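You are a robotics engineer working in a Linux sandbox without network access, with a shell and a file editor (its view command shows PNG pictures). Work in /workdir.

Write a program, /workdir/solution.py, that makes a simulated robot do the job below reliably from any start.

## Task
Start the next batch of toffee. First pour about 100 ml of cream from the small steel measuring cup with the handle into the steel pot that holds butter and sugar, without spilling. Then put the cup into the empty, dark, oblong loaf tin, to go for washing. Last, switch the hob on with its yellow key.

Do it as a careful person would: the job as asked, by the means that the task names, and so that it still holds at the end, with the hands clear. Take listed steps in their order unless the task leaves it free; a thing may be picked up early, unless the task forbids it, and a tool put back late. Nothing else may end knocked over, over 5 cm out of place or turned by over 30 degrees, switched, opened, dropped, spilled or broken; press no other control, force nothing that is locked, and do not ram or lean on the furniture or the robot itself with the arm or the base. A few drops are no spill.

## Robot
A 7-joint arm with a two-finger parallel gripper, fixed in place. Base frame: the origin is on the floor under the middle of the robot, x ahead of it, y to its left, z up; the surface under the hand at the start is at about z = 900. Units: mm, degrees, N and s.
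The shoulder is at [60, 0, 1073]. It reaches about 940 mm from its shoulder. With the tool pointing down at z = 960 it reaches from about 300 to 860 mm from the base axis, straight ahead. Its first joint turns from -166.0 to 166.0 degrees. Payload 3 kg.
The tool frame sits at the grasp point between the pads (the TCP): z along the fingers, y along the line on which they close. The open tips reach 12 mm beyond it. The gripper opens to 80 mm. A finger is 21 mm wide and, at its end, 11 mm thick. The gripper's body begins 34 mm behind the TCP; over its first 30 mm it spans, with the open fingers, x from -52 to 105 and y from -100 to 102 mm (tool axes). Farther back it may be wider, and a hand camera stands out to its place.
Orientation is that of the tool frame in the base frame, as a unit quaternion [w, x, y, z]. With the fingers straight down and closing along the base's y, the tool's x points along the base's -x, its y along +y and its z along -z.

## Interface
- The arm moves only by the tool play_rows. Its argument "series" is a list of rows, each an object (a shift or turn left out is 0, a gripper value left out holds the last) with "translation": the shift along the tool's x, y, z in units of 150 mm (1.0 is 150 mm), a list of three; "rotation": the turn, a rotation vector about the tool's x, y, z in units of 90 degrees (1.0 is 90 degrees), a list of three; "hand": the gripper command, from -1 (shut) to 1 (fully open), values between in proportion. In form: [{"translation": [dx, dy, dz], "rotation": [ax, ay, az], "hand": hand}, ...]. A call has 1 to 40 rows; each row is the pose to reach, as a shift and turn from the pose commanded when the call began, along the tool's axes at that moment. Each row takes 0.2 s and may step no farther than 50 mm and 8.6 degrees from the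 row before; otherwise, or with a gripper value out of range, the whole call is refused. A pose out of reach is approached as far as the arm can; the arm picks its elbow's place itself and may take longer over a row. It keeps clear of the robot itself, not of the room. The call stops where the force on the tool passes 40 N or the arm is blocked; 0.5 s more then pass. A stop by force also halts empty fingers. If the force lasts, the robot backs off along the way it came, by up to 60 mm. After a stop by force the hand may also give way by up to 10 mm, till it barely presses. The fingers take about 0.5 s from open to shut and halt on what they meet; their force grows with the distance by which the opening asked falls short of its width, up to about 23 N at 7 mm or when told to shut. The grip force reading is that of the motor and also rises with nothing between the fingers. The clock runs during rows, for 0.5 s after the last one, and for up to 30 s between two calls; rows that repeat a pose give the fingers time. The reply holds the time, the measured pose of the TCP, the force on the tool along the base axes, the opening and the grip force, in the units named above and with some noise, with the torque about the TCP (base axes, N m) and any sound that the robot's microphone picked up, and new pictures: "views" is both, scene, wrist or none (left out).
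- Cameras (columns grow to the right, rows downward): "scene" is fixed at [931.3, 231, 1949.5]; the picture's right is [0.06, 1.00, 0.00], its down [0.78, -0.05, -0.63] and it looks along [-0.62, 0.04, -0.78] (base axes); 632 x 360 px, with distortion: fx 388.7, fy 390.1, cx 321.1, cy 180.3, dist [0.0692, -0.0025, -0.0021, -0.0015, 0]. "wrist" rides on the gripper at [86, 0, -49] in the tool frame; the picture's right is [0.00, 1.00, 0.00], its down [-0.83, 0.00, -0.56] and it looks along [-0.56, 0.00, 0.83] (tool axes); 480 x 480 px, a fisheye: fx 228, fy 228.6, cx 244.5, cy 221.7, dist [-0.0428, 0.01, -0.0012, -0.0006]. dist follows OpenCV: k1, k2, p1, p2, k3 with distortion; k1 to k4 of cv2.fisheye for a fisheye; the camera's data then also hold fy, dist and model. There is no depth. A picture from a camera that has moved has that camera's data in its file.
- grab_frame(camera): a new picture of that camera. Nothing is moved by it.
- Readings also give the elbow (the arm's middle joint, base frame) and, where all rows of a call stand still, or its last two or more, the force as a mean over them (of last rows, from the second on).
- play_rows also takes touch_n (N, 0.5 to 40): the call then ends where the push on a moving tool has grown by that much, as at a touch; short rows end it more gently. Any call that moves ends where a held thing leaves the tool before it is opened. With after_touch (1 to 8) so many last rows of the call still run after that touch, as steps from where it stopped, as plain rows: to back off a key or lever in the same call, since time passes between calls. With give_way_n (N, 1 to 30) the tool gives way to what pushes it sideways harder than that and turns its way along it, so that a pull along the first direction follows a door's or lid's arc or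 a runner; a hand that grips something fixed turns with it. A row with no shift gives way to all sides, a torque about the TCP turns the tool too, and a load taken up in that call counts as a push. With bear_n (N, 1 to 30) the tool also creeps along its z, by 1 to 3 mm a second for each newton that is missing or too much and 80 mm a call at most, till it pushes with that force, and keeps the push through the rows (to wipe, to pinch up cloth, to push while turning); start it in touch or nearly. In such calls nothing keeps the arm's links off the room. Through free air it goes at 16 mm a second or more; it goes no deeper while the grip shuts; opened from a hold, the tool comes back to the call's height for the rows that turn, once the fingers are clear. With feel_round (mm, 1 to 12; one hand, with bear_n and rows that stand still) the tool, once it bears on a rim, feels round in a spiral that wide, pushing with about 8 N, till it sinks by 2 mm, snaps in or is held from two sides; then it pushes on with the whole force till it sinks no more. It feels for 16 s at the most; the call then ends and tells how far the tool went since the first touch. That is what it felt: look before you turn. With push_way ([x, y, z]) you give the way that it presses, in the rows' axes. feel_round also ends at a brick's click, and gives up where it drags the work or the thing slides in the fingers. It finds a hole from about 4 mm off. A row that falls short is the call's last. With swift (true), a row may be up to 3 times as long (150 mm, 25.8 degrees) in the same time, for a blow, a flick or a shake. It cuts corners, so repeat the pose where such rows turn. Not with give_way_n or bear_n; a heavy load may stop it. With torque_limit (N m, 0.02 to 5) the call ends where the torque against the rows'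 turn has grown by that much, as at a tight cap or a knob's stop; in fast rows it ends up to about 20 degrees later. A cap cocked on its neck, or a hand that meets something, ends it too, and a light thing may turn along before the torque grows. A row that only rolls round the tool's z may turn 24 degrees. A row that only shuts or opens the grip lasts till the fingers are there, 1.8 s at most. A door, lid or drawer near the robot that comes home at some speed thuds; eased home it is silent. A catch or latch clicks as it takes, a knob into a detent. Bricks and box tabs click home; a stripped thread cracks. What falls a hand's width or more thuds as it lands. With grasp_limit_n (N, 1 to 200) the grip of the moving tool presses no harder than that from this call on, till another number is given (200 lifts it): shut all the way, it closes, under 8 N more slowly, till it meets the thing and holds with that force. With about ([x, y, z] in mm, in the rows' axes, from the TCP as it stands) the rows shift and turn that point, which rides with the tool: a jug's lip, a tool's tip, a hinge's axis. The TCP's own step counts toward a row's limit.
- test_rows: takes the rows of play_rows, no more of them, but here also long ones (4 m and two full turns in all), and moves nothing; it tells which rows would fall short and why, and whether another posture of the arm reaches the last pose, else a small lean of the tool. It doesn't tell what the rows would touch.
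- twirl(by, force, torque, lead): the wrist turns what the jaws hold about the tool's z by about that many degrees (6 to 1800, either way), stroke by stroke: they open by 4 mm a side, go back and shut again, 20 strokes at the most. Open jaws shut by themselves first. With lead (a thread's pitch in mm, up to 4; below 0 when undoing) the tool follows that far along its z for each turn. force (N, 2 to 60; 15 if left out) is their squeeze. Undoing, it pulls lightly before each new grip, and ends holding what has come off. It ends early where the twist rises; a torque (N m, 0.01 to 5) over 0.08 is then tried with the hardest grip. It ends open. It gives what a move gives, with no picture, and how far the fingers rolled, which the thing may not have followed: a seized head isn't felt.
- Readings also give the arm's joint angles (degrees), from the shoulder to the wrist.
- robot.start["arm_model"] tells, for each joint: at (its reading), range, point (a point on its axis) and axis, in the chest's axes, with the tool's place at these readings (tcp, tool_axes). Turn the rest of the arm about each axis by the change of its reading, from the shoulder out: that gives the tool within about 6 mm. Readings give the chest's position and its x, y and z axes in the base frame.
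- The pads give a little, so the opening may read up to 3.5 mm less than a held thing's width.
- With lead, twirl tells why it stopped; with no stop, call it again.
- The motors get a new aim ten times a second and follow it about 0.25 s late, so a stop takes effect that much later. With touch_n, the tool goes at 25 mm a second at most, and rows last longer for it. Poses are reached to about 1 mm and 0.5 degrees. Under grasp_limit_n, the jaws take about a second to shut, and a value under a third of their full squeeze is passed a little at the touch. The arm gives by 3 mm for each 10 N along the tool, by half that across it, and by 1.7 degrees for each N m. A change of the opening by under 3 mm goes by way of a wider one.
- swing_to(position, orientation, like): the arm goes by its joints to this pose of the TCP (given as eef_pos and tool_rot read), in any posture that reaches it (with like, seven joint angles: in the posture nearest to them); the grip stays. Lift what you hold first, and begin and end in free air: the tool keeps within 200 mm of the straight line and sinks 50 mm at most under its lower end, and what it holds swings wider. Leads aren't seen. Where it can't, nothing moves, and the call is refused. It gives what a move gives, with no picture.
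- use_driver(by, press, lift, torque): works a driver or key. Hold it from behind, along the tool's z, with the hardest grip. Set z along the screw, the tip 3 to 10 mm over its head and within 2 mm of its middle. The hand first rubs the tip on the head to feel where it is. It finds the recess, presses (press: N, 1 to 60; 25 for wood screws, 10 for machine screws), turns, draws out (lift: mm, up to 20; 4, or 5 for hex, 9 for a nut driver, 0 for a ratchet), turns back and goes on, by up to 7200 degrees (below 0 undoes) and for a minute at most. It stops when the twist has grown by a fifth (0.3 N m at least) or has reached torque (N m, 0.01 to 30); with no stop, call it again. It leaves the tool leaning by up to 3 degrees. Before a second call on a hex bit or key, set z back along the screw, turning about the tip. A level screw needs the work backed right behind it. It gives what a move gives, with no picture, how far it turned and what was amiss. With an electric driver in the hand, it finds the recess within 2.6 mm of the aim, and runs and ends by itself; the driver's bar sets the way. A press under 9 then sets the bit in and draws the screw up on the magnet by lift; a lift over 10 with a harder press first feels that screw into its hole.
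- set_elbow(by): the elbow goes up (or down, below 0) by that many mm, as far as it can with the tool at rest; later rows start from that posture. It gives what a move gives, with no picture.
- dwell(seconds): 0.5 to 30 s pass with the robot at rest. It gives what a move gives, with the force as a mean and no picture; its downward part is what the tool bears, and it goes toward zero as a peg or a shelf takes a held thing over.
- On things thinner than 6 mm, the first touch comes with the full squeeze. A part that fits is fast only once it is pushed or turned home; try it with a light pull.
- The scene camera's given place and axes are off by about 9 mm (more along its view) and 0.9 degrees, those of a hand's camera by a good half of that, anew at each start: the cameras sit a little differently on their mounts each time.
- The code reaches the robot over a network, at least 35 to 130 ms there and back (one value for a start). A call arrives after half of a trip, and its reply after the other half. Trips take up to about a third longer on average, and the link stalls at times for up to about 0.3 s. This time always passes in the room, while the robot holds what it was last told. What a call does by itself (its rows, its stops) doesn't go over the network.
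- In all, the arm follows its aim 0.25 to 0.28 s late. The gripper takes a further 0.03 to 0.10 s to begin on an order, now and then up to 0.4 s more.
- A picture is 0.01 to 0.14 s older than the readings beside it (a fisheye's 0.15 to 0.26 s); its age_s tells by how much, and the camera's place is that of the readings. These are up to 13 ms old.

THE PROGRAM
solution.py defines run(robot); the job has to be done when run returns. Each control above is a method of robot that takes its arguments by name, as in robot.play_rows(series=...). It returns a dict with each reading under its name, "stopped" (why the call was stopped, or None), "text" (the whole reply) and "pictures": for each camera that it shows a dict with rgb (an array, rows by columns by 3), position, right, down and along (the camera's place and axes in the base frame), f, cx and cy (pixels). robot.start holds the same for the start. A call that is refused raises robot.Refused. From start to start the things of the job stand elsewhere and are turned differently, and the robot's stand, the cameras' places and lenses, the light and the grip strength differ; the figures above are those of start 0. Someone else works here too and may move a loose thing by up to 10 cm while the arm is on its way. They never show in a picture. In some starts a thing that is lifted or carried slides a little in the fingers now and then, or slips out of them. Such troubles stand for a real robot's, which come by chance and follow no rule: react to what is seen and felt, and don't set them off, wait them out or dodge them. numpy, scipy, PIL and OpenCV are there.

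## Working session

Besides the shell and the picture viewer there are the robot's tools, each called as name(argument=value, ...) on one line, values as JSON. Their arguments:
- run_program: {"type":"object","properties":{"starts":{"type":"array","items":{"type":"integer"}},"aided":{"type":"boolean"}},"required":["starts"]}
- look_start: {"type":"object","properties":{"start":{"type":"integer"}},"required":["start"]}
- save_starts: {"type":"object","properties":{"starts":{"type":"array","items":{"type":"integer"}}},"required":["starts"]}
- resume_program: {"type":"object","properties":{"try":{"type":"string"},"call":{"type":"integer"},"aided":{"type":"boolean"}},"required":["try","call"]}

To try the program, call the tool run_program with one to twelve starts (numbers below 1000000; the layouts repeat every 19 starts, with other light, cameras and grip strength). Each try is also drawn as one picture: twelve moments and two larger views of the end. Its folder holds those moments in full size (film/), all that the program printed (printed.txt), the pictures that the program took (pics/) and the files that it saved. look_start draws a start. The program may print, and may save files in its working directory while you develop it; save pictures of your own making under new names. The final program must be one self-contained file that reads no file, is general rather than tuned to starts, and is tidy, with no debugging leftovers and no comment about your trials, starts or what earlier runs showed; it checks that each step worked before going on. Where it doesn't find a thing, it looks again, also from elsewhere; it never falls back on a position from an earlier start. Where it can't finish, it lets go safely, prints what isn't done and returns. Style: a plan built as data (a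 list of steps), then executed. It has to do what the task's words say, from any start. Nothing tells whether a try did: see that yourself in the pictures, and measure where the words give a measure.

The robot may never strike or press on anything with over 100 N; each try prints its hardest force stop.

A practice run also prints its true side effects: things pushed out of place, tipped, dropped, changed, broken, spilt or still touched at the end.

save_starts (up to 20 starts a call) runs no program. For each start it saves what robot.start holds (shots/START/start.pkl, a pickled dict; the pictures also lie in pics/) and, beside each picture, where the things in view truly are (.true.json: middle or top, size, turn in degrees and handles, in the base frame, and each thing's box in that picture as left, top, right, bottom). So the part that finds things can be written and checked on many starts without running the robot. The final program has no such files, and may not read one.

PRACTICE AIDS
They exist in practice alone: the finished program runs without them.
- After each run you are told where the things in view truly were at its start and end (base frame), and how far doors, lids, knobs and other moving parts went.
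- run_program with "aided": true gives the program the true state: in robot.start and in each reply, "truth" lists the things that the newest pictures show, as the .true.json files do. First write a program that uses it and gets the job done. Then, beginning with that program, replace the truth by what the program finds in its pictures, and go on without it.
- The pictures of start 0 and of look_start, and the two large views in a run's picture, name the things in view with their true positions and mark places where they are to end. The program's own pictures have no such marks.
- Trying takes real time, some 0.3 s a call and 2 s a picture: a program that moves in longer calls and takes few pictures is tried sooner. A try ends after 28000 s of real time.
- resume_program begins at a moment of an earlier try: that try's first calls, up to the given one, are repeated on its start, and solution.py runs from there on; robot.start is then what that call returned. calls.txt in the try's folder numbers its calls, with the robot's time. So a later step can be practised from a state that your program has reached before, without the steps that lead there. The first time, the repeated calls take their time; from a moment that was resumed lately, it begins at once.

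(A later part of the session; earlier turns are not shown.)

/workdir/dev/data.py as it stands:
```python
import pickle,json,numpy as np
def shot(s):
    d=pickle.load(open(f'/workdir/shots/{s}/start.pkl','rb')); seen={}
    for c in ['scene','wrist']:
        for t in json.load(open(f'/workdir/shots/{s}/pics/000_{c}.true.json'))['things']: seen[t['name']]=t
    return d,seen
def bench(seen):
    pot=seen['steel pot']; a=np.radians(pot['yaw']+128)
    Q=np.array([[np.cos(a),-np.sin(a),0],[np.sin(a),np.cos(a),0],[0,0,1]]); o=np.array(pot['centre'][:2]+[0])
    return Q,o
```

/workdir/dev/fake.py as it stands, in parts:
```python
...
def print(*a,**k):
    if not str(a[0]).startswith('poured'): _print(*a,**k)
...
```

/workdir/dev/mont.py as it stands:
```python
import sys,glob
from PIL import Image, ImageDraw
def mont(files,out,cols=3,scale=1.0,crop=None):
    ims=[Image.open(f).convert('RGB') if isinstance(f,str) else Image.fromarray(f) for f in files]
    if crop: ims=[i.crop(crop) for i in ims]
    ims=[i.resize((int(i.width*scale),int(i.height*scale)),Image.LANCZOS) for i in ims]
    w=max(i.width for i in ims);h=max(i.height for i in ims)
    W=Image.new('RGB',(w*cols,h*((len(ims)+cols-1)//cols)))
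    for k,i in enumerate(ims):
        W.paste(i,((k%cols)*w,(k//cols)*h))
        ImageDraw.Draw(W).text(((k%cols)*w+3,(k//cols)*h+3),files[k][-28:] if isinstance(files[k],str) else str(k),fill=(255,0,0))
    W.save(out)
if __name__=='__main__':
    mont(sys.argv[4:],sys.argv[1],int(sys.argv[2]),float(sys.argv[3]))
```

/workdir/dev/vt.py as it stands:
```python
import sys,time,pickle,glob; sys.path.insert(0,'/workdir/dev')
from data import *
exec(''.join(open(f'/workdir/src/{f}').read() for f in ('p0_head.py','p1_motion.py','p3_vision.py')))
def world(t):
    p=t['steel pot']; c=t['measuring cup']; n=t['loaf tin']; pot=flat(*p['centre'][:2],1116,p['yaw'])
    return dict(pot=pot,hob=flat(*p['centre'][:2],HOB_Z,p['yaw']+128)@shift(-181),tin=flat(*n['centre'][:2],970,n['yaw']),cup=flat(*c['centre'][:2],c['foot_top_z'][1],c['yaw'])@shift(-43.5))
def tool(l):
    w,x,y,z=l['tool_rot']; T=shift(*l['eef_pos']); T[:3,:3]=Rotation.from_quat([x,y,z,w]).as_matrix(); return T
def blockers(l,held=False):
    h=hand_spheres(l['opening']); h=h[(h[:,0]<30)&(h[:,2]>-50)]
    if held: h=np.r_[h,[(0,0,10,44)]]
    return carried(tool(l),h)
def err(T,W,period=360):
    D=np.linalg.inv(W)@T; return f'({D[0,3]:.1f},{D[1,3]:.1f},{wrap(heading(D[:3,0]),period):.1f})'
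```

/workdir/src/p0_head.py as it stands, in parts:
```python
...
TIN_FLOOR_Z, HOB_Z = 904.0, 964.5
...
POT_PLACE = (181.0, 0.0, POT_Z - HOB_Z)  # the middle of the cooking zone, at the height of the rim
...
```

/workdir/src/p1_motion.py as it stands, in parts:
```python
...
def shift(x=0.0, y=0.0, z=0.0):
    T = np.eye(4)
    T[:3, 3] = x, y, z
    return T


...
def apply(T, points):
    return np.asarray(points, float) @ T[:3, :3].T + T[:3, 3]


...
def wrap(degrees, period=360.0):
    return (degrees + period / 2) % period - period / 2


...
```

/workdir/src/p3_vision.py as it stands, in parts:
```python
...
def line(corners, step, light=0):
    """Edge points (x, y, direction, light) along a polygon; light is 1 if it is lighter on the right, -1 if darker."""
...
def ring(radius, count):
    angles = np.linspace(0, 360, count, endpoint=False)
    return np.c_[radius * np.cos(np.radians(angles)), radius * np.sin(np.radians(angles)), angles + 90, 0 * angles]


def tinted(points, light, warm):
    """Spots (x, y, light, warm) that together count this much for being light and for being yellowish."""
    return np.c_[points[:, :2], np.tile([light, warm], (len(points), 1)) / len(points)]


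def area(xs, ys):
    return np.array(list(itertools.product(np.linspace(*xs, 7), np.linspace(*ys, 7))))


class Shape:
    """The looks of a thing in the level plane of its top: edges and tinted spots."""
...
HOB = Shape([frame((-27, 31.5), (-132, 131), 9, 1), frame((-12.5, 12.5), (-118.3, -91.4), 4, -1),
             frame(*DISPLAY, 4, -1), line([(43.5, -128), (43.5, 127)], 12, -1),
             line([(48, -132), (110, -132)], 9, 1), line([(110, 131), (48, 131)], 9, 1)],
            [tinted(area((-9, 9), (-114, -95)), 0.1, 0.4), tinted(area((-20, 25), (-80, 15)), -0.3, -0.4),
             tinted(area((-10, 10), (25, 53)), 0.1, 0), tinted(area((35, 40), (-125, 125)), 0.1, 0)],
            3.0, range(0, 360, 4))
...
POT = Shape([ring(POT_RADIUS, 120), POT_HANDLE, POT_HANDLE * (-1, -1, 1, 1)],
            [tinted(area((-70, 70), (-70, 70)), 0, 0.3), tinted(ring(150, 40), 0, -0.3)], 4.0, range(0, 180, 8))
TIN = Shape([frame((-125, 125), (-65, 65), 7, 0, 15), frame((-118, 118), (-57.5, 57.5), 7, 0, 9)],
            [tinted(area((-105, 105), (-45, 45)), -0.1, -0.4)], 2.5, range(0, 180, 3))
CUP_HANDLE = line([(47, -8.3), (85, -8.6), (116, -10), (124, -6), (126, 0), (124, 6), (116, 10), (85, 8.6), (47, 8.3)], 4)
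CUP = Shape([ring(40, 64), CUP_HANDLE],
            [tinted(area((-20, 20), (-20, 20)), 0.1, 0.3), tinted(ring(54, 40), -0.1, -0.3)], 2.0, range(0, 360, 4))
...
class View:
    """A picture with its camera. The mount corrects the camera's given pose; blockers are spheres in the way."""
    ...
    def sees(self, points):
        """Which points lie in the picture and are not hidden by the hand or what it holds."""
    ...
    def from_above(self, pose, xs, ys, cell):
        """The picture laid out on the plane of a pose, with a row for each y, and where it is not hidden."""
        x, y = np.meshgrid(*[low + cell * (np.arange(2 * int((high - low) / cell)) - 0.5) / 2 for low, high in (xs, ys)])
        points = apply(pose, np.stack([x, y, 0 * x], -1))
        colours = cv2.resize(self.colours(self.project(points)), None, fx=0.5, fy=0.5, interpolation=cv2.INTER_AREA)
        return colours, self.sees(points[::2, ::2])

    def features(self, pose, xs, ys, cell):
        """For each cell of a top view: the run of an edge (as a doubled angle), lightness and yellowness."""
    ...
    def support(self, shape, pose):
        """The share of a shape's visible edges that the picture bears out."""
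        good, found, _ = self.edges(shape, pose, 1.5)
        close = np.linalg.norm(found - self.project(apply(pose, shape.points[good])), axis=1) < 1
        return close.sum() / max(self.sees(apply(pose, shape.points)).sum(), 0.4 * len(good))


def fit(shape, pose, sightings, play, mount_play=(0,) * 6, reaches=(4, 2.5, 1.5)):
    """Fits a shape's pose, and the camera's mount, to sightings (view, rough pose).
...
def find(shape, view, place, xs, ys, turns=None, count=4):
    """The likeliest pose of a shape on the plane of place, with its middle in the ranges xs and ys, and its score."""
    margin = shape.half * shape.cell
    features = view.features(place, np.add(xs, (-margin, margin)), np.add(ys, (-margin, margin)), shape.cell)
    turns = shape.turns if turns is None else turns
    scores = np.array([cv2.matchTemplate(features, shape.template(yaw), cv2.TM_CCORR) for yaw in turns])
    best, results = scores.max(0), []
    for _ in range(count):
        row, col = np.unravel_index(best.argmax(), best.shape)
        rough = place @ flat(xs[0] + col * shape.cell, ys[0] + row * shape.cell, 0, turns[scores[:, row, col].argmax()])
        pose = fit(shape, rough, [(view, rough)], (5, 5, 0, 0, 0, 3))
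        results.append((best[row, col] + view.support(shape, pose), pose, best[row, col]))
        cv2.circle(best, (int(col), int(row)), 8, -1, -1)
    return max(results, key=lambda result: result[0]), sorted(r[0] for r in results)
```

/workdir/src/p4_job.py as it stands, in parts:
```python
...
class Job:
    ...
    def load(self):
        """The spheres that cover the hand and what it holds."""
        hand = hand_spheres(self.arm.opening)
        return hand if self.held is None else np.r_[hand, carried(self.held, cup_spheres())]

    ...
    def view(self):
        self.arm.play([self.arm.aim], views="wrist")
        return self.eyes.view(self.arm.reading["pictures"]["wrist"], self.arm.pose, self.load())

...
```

View /tmp/m0.png

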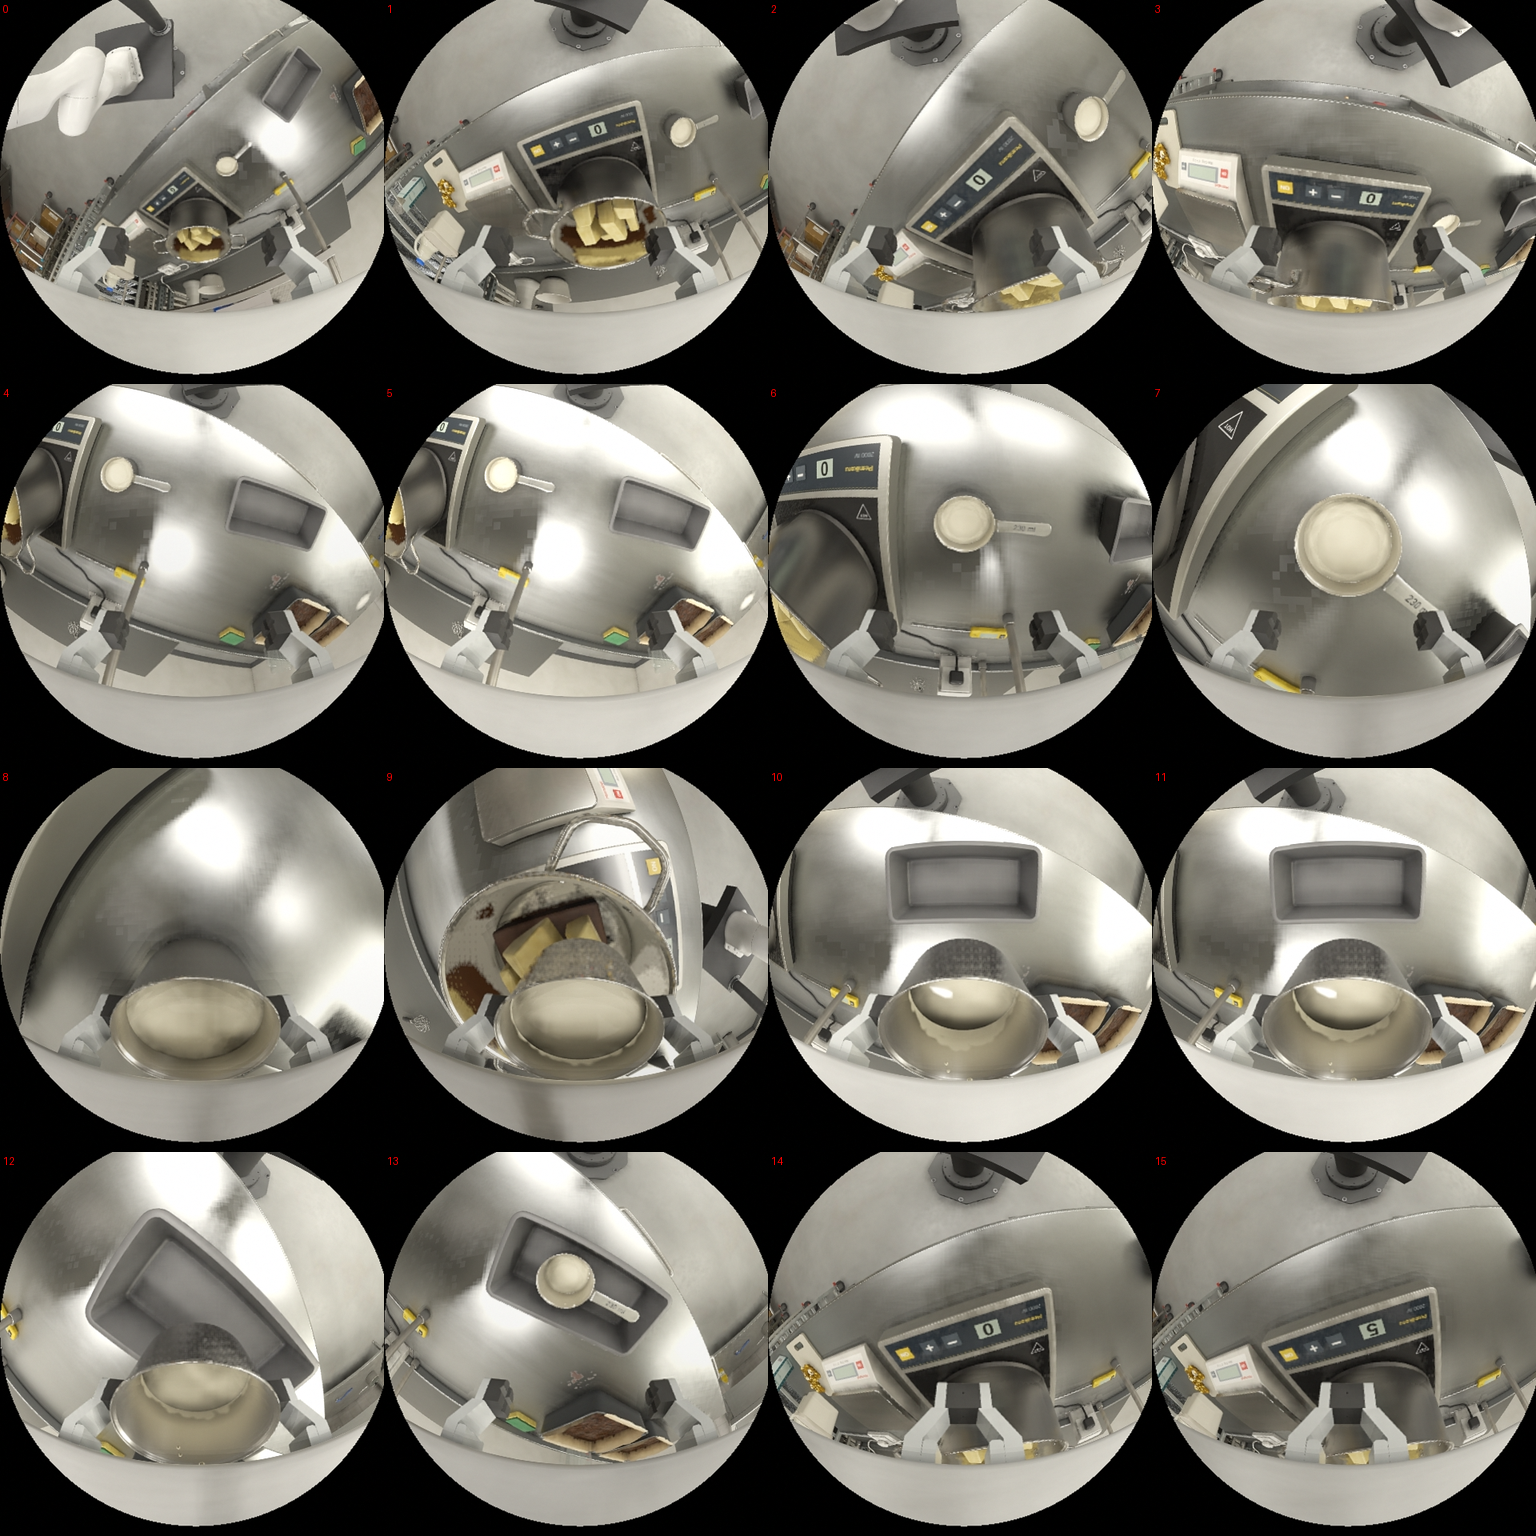

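```bash
cd /workdir && python3 - <<'E'
s=open('src/p3_vision.py').read()
s=s.replace('''        results.append((best[row, col] + view.support(shape, pose), pose, best[row, col]))
        cv2.circle(best, (int(col), int(row)), 8, -1, -1)
    return max(results, key=lambda result: result[0]), sorted(r[0] for r in results)
''','''        results.append((best[row, col] + view.support(shape, pose), pose))
        cv2.circle(best, (int(col), int(row)), 8, -1, -1)
    find.last = sorted(r[0] for r in results)
    return max(results, key=lambda result: result[0])
''')
open('src/p3_vision.py','w').write(s)
E
cat > dev/t3.py <<'E'
from vt import *
def level(hob,z): return hob@shift(z=z-HOB_Z)
for s in map(int,sys.argv[1:]):
    L=pickle.load(open(f'/workdir/runs/012_start{s}/log.pkl','rb'))
    P=[l for l in L if l.get('pictures') and 'wrist' in l['pictures']]
    mount=np.zeros(6); W=world(P[3]['truth'])
    V=[View(l['pictures']['wrist'],mount,blockers(l,60<l['opening']<79.5)) for l in P]
    sc,hob=find(HOB,V[0],shift(z=HOB_Z),(100,900),(-700,700),range(-88,89,4))
    print('==',s,sc,err(hob,W['hob']))
    for n in (1,2,3):
        t0=time.time()
        S=[(v,find(HOB,v,hob,(-45,45),(-45,45),range(-6,7,2),1)) for v in V[1:n+1]]
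        print([round(x[1][0],2) for x in S],end=' ')
        hob=fit(HOB,hob,[(v,r[1]) for v,r in S],(30,30,0,0,0,5),(6,6,6,.6,.6,.6))
        print(err(hob,W['hob']),mount.round(2),f'{time.time()-t0:.1f}s')
    for k in (1,2,9):
        sc,T=find(POT,V[k],hob@shift(*POT_PLACE),(-100,100),(-100,100)); print('pot',k,round(sc,2),np.round(find.last,2),err(T,W['pot'],180))
    for k in (0,4,6,10,12,13):
        t0=time.time(); sc,T=find(TIN,V[k],level(hob,970),(-140,400),(200,900)); print('tin',k,round(sc,2),np.round(find.last,2),err(T,W['tin'],180),f'{time.time()-t0:.1f}s')
    for k in (0,1,4,6,7,10,13):
        t0=time.time(); sc,T=find(CUP,V[k],level(hob,952),(-140,400),(150,800)); print('cup',k,round(sc,2),np.round(find.last,2),err(T,world(P[k]['truth'])['cup']),f'{time.time()-t0:.1f}s')
E
cd dev; export OMP_NUM_THREADS=1; (python3 t3.py 0 4 6 > /tmp/a.txt 2>&1 & python3 t3.py 11 16 > /tmp/b.txt 2>&1; wait); cat /tmp/a.txt /tmp/b.txt
```

```text
== 0 2.614172577857971 (-3.5,2.0,-0.2)
[np.float64(2.7)] (-4.0,1.0,-0.2) [ 0.05 -0.13  0.19  0.07  0.01  0.  ] 0.3s
[np.float64(2.71), np.float64(2.67)] (0.9,1.9,-0.2) [1.95 3.32 2.59 0.05 0.07 0.07] 0.5s
[np.float64(2.71), np.float64(2.68), np.float64(2.62)] (0.5,-0.1,-0.0) [-0.22  6.1   2.35  0.37  0.14 -0.12] 0.7s
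pot 1 1.47 [0.79 0.84 0.87 1.47] (1.4,1.5,-4.8)
pot 2 0.93 [0.57 0.63 0.76 0.93] (6.7,-2.1,-5.7)
pot 9 1.06 [0.57 0.6  0.67 1.06] (-0.1,0.5,-4.1)
tin 0 1.8 [1.13 1.2  1.49 1.8 ] (-0.2,0.3,-0.5) 2.0s
tin 4 1.77 [0.95 1.21 1.34 1.77] (0.0,0.2,-0.2) 2.4s
tin 6 0.86 [0.66 0.76 0.78 0.86] (424.8,38.8,74.2) 2.3s
tin 10 1.8 [1.17 1.2  1.26 1.8 ] (0.7,0.9,-0.3) 2.4s
tin 12 1.46 [1.08 1.09 1.17 1.46] (-0.9,1.4,-0.4) 2.5s
tin 13 1.6 [1.03 1.14 1.26 1.6 ] (-0.0,0.5,-0.4) 2.2s
cup 0 2.06 [1.17 1.46 1.47 2.06] (1.1,-0.2,0.6) 4.4s
cup 1 2.12 [1.37 1.37 1.54 2.12] (1.0,-0.9,1.1) 4.2s
cup 4 2.09 [1.1  1.13 1.46 2.09] (0.7,-0.6,0.7) 4.7s
cup 6 2.08 [1.08 1.13 1.33 2.08] (0.7,-1.1,0.8) 4.3s
cup 7 1.78 [0.74 0.85 0.88 1.78] (1.6,-1.3,0.7) 4.5s
cup 10 0.91 [0.6  0.82 0.89 0.91] (-91.7,-319.2,-154.6) 4.3s
cup 13 2.1 [1.14 1.17 1.22 2.1 ] (1.5,-2.3,0.5) 4.6s
== 4 2.6376404762268066 (-3.7,0.1,-0.4)
[np.float64(2.7)] (-0.6,-1.3,-0.4) [ 0.01  1.05 -1.76  0.02  0.06  0.04] 0.3s
[np.float64(2.71), np.float64(2.67)] (1.0,1.1,-0.3) [ 2.26  1.58 -1.17  0.01  0.14  0.03] 0.6s
[np.float64(2.71), np.float64(2.67), np.float64(2.68)] (1.2,0.6,-0.2) [ 1.52  2.27 -1.11  0.07  0.22 -0.09] 0.8s
pot 1 1.51 [0.67 0.78 0.87 1.51] (0.2,1.4,-4.2)
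pot 2 0.93 [0.55 0.58 0.74 0.93] (6.9,-4.1,-6.3)
pot 9 1.07 [0.53 0.59 0.64 1.07] (0.0,1.3,3.1)
tin 0 1.69 [0.95 1.02 1.35 1.69] (0.1,-1.4,-0.2) 2.5s
tin 4 1.74 [0.76 1.   1.16 1.74] (-0.0,-0.7,-0.2) 2.5s
tin 6 1.61 [1.06 1.34 1.35 1.61] (-6.3,-0.6,-0.2) 2.6s
tin 10 0.91 [0.55 0.56 0.74 0.91] (166.9,93.0,-76.2) 2.7s
tin 12 1.47 [0.91 0.98 1.09 1.47] (-2.0,-1.0,-0.4) 2.3s
tin 13 1.58 [0.8  0.99 1.   1.58] (0.1,-0.7,-0.2) 2.4s
cup 0 2.04 [1.51 1.52 1.62 2.04] (2.6,0.9,-0.9) 5.0s
cup 1 1.87 [1.19 1.2  1.44 1.87] (3.3,0.7,-0.9) 5.1s
cup 4 1.77 [1.03 1.1  1.21 1.77] (2.2,1.1,0.0) 4.8s
cup 6 1.66 [1.05 1.05 1.07 1.66] (2.3,0.7,42.4) 5.0s
cup 7 1.7 [0.67 0.82 0.86 1.7 ] (0.8,0.5,-0.4) 4.7s
cup 10 1.08 [0.97 0.98 1.01 1.08] (53.7,232.7,5.0) 4.6s
cup 13 2.08 [0.98 1.3  1.54 2.08] (1.9,-4.3,0.8) 3.8s
== 6 2.5260771966749624 (-1.8,-6.0,-0.1)
[np.float64(2.5)] (-3.5,-1.8,-0.1) [-0.19 -4.97  7.5   0.14  0.15  0.11] 0.3s
[np.float64(2.7), np.float64(2.65)] (-0.7,0.5,-0.1) [ 2.62 -4.8   9.11 -0.08  0.18  0.05] 0.3s
[np.float64(2.7), np.float64(2.65), np.float64(2.69)] (-0.7,0.5,-0.0) [ 2.26 -4.78  9.06 -0.08  0.23  0.02] 0.5s
pot 1 1.39 [0.61 0.72 0.76 1.39] (2.8,-5.5,-2.3)
pot 2 1.3 [0.87 0.93 0.96 1.3 ] (5.1,-7.6,-7.0)
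pot 9 0.89 [0.54 0.57 0.64 0.89] (1.3,-1.1,4.3)
tin 0 1.29 [0.82 0.96 1.04 1.29] (-0.9,-0.7,1.3) 2.5s
tin 4 1.62 [0.75 1.01 1.15 1.62] (-0.9,-0.5,0.4) 2.7s
tin 6 1.72 [0.93 1.07 1.22 1.72] (-0.1,-0.2,0.4) 2.8s
tin 10 1.62 [1.06 1.15 1.23 1.62] (0.6,0.5,0.4) 2.7s
tin 12 1.32 [0.62 0.82 0.87 1.32] (0.5,0.3,0.5) 2.6s
tin 13 1.6 [0.97 1.01 1.04 1.6 ] (-0.5,0.3,-0.0) 2.6s
cup 0 1.91 [1.07 1.12 1.42 1.91] (0.0,-0.3,-0.6) 4.7s
cup 1 2.18 [1.03 1.6  1.66 2.18] (-0.4,-0.2,-0.9) 4.5s
cup 4 1.88 [1.1  1.17 1.23 1.88] (0.3,0.7,-0.6) 5.0s
cup 6 2.0 [0.89 1.06 1.1  2.  ] (1.0,-0.3,-0.7) 4.8s
cup 7 1.42 [0.81 0.82 0.93 1.42] (1.3,0.6,-27.6) 5.0s
cup 10 0.87 [0.69 0.78 0.86 0.87] (140.4,-72.0,-158.6) 4.4s
cup 13 2.03 [1.04 1.21 1.24 2.03] (0.9,1.1,-0.6) 3.9s
== 11 2.6050777435302734 (-4.6,-0.5,-0.0)
[np.float64(2.69)] (-5.0,-2.2,0.0) [ 0.07 -1.13  1.67  0.11  0.02  0.01] 0.3s
[np.float64(2.71), np.float64(2.65)] (-0.0,1.8,0.1) [ 4.85  1.    3.85 -0.05  0.09 -0.05] 0.3s
[np.float64(2.71), np.float64(2.66), np.float64(2.68)] (-0.0,0.6,0.3) [ 3.1   2.51  3.57  0.12  0.21 -0.2 ] 0.7s
pot 1 1.28 [0.72 0.84 0.84 1.28] (1.3,-5.2,-0.4)
pot 2 1.13 [0.63 0.74 0.82 1.13] (-0.5,-7.5,-8.4)
pot 9 0.63 [0.54 0.58 0.6  0.63] (6.3,-17.6,5.2)
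tin 0 1.77 [0.95 1.1  1.25 1.77] (1.3,-1.9,-0.1) 2.2s
tin 4 1.85 [1.17 1.26 1.44 1.85] (0.1,0.3,-0.3) 2.2s
tin 6 1.81 [1.13 1.23 1.26 1.81] (0.5,-0.0,-0.3) 2.4s
tin 10 1.74 [1.11 1.18 1.2  1.74] (-0.9,-0.7,-0.1) 2.0s
tin 12 1.53 [1.13 1.27 1.33 1.53] (0.9,-0.5,-0.2) 1.8s
tin 13 1.59 [1.14 1.16 1.23 1.59] (-1.7,-0.2,-0.1) 2.2s
cup 0 2.07 [1.22 1.49 1.6  2.07] (-1.2,-2.0,-0.5) 4.7s
cup 1 2.12 [1.52 1.53 1.59 2.12] (1.2,-3.3,2.0) 4.6s
cup 4 2.0 [1.1  1.15 1.4  2.  ] (0.7,-0.5,-0.0) 5.0s
cup 6 1.95 [1.08 1.08 1.15 1.95] (0.8,0.1,0.5) 4.8s
cup 7 1.7 [0.97 1.13 1.23 1.7 ] (-0.3,-0.4,-54.4) 4.6s
cup 10 0.92 [0.77 0.82 0.91 0.92] (-231.6,321.4,68.0) 4.6s
cup 13 2.17 [1.07 1.16 1.18 2.17] (2.1,2.6,-0.6) 4.8s
== 16 2.622105573838757 (1.5,-0.9,-0.3)
[np.float64(2.52)] (-1.6,-1.8,-0.3) [ 0.06 -3.12  4.79  0.15 -0.14 -0.1 ] 0.3s
[np.float64(2.7), np.float64(2.63)] (-0.5,3.1,-0.1) [ 5.15 -3.81  4.66  0.05 -0.11 -0.26] 0.5s
[np.float64(2.7), np.float64(2.65), np.float64(2.67)] (-0.1,1.8,0.1) [ 4.03 -1.97  4.91  0.22 -0.05 -0.47] 0.6s
pot 1 1.46 [0.7  0.72 0.84 1.46] (-0.9,-0.6,-4.1)
pot 2 1.13 [0.83 0.88 0.92 1.13] (1.1,-11.5,-28.1)
pot 9 1.08 [0.6  0.64 0.67 1.08] (-0.9,1.3,-2.7)
tin 0 0.94 [0.66 0.69 0.81 0.94] (154.6,-372.4,38.1) 2.7s
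tin 4 1.75 [1.13 1.22 1.36 1.75] (-1.2,0.8,0.2) 2.5s
tin 6 0.9 [0.72 0.8  0.81 0.9 ] (208.3,-157.3,46.0) 2.6s
tin 10 1.0 [0.66 0.71 0.77 1.  ] (-257.6,195.9,15.7) 2.5s
tin 12 1.49 [0.76 0.81 1.06 1.49] (-0.7,-0.4,0.1) 2.3s
tin 13 1.66 [1.09 1.2  1.23 1.66] (-0.2,1.5,0.2) 2.3s
cup 0 2.1 [1.31 1.42 1.6  2.1 ] (-1.6,-1.3,-0.1) 4.9s
cup 1 2.11 [1.24 1.36 1.59 2.11] (-1.0,-1.2,0.1) 4.9s
cup 4 1.4 [1.07 1.1  1.34 1.4 ] (-10.6,1.1,26.6) 4.9s
cup 6 1.99 [0.98 1.14 1.16 1.99] (-0.5,0.0,-0.1) 5.0s
cup 7 1.58 [0.73 0.94 0.95 1.58] (-0.4,-0.7,170.7) 5.0s
cup 10 1.07 [0.88 0.92 1.04 1.07] (-209.4,28.9,113.3) 4.2s
cup 13 2.14 [1.1  1.28 1.79 2.14] (1.2,5.2,-1.0) 3.9s
```

```bash
cd /workdir/dev && cat > t4.py <<'E'
from vt import *
from mont import mont
ims=[]
for s in (0,4,6,11,16):
    L=pickle.load(open(f'/workdir/runs/012_start{s}/log.pkl','rb'))
    P=[l for l in L if l.get('pictures') and 'wrist' in l['pictures']]
    W=world(P[3]['truth'])
    for k in (0,1,4,6,7):
        l=P[k]; v=View(l['pictures']['wrist'],np.zeros(6),blockers(l))
        c,seen=v.from_above(W['cup'],(-150,150),(-150,150),1.0)
        c[~seen]*=0.6
        ims.append(c.clip(0,255).astype(np.uint8))
mont(ims,'/tmp/m.png',5,1.0)
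E
python3 t4.py
```

```text
(no output)
```

View /tmp/m.png

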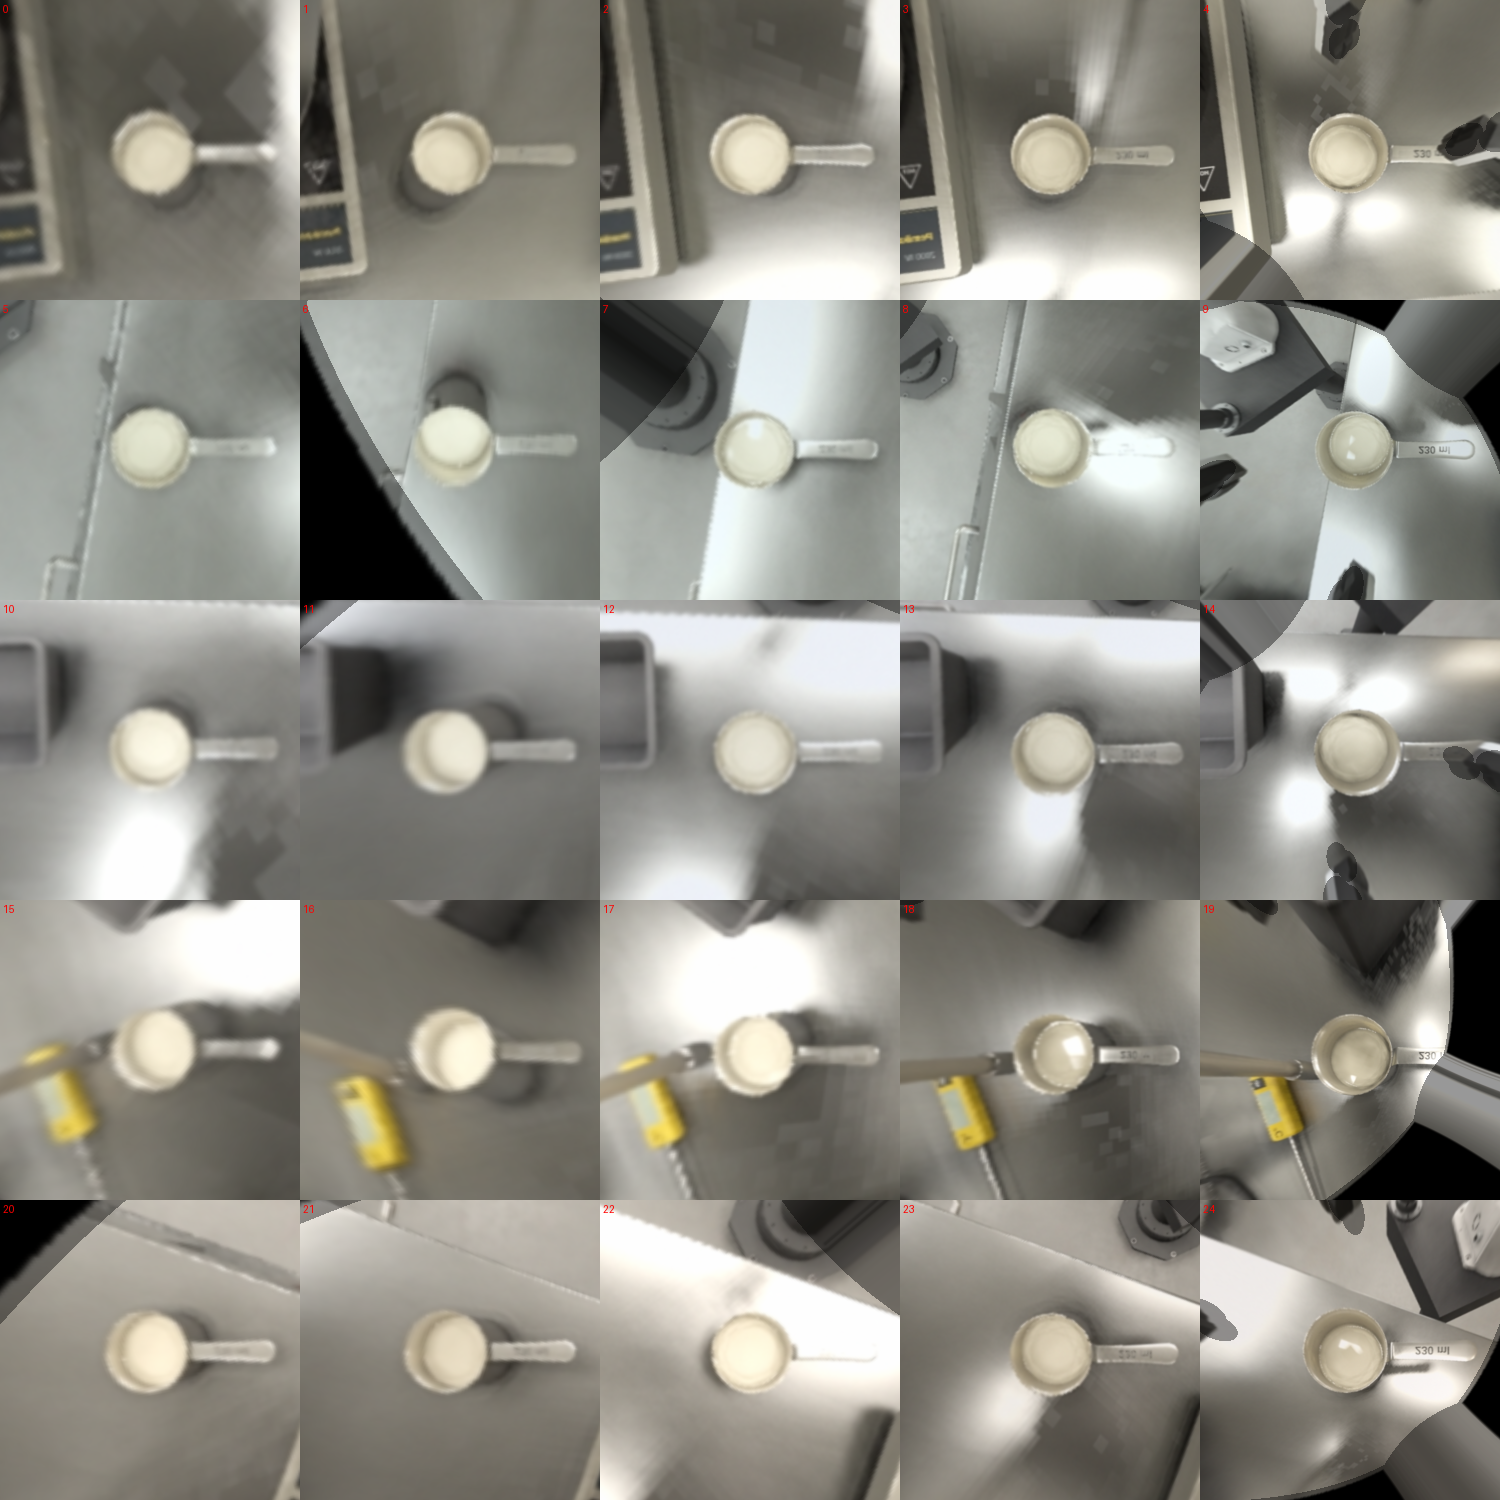

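```bash
cd /workdir/dev && cat > t4.py <<'E'
from vt import *
from mont import mont
ims=[]
for s in (0,4,6,11,16):
    L=pickle.load(open(f'/workdir/runs/012_start{s}/log.pkl','rb'))
    P=[l for l in L if l.get('pictures') and 'wrist' in l['pictures']]
    W=world(P[3]['truth'])
    for k in (1,2,9):
        l=P[k]; v=View(l['pictures']['wrist'],np.zeros(6),blockers(l,k==9))
        c,seen=v.from_above(W['pot'],(-200,200),(-200,200),1.2)
        c[~seen]*=0.6
        ims.append(c.clip(0,255).astype(np.uint8))
    ims.append(cv2.resize(l['pictures']['wrist']['rgb'],(333,333),interpolation=cv2.INTER_AREA))
mont(ims,'/tmp/m.png',4,1.0)
E
python3 t4.py
```

```text
(no output)
```

View /tmp/m.png

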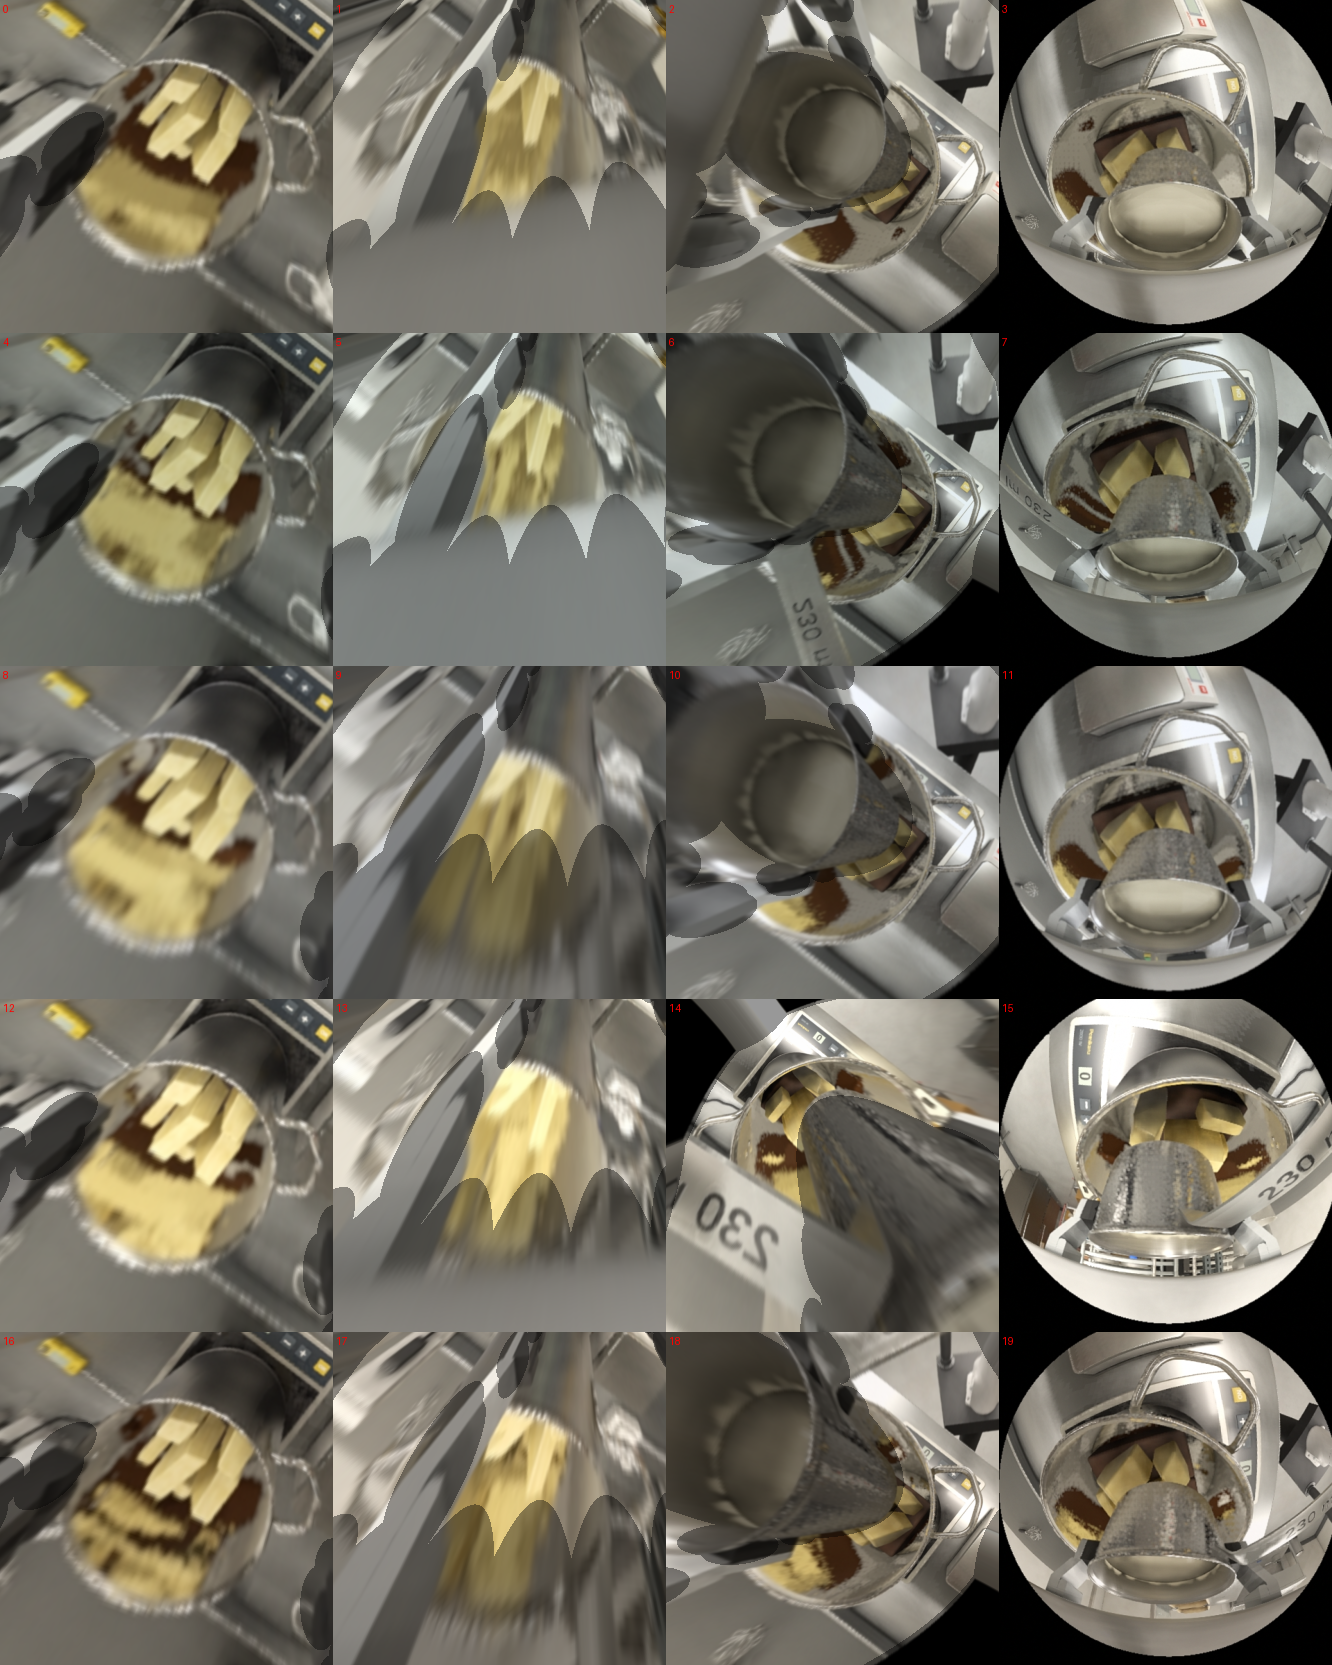

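```bash
cd /workdir/dev && cat > t5.py <<'E'
from vt import *
def level(hob,z): return hob@shift(z=z-HOB_Z)
BOWL = Shape([ring(40, 64)],[tinted(area((-20, 20), (-20, 20)), 0.1, 0.3), tinted(ring(54, 40), -0.1, -0.3)], 2.0, [0])
def handle(view,bowl):
    cell=1.5; f=view.features(bowl,(-180,180),(-180,180),cell)
    beyond=np.r_[line([(138,-9),(170,-9)],4),line([(138,9),(170,9)],4)]
    out=[]
    for E in (CUP_HANDLE,beyond):
        yaws=np.arange(0,360,2.)[:,None]; a=np.radians(yaws)
        x=E[:,0]*np.cos(a)-E[:,1]*np.sin(a); y=E[:,0]*np.sin(a)+E[:,1]*np.cos(a)
        s=cv2.remap(f,((np.dstack([x,y])+180)/cell).astype(np.float32),None,cv2.INTER_LINEAR)
        d=np.radians(2*(E[:,2]+yaws+90)); r=s[...,0]*np.cos(d)+s[...,1]*np.sin(d)
        out.append(r)
    r=out[0]; n=r.shape[1]//2
    both=np.minimum(r[:,:n].mean(1),r[:,-n:].mean(1))
    return (r.mean(1)+both)/2-0.5*np.clip(out[1].mean(1),0,None)
for s in map(int,sys.argv[1:]):
    L=pickle.load(open(f'/workdir/runs/012_start{s}/log.pkl','rb'))
    P=[l for l in L if l.get('pictures') and 'wrist' in l['pictures']]
    mount=np.zeros(6); W=world(P[3]['truth'])
    V=[View(l['pictures']['wrist'],mount,blockers(l,60<l['opening']<79.5)) for l in P]
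    hob=W['hob']
    S=[(v,find(HOB,v,hob,(-45,45),(-45,45),range(-6,7,2),1)) for v in V[1:4]]
    hob=fit(HOB,hob,[(v,r[1]) for v,r in S],(30,30,0,0,0,5),(6,6,6,.6,.6,.6))
    print('==',s)
    for k in (0,1,2,3,4,6,7,10,13,14):
        t0=time.time(); sc,T=find(BOWL,V[k],level(hob,952),(-140,400),(150,800)); C=world(P[k]['truth'])['cup']; D=np.linalg.inv(C)@T
        al=np.round(find.last,2)
        B=C.copy(); B[:2,3]=T[:2,3] if np.linalg.norm(D[:2,3])<10 else C[:2,3]
        h=handle(V[k],B); a=wrap(np.arange(0,360,2.)); near=abs(a)<12
        print('bowl',k,al,D[:2,3].round(1),f'seen {V[k].sees(apply(C,BOWL.points)).mean():.2f}',f'handle {h[near].max():.2f}@{a[near][h[near].argmax()]:.0f} other {h[~near].max():.2f}@{a[~near][h[~near].argmax()]:.0f}',f'{time.time()-t0:.1f}s')
E
export OMP_NUM_THREADS=1; (python3 t5.py 0 4 6 > /tmp/a.txt 2>&1 & python3 t5.py 11 16 > /tmp/b.txt 2>&1; wait); cat /tmp/a.txt /tmp/b.txt
```

```text
== 0
Traceback (most recent call last):
  File "/workdir/dev/t5.py", line 27, in <module>
    t0=time.time(); sc,T=find(BOWL,V[k],level(hob,952),(-140,400),(150,800)); C=world(P[k]['truth'])['cup']; D=np.linalg.inv(C)@T
                         ~~~~^^^^^^^^^^^^^^^^^^^^^^^^^^^^^^^^^^^^^^^^^^^^^^^
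  File "<string>", line 618, in find
  File "<string>", line 474, in template
IndexError: index 50 is out of bounds for axis 0 with size 49
== 11
Traceback (most recent call last):
  File "/workdir/dev/t5.py", line 27, in <module>
    t0=time.time(); sc,T=find(BOWL,V[k],level(hob,952),(-140,400),(150,800)); C=world(P[k]['truth'])['cup']; D=np.linalg.inv(C)@T
                         ~~~~^^^^^^^^^^^^^^^^^^^^^^^^^^^^^^^^^^^^^^^^^^^^^^^
  File "<string>", line 618, in find
  File "<string>", line 474, in template
IndexError: index 50 is out of bounds for axis 0 with size 49
```

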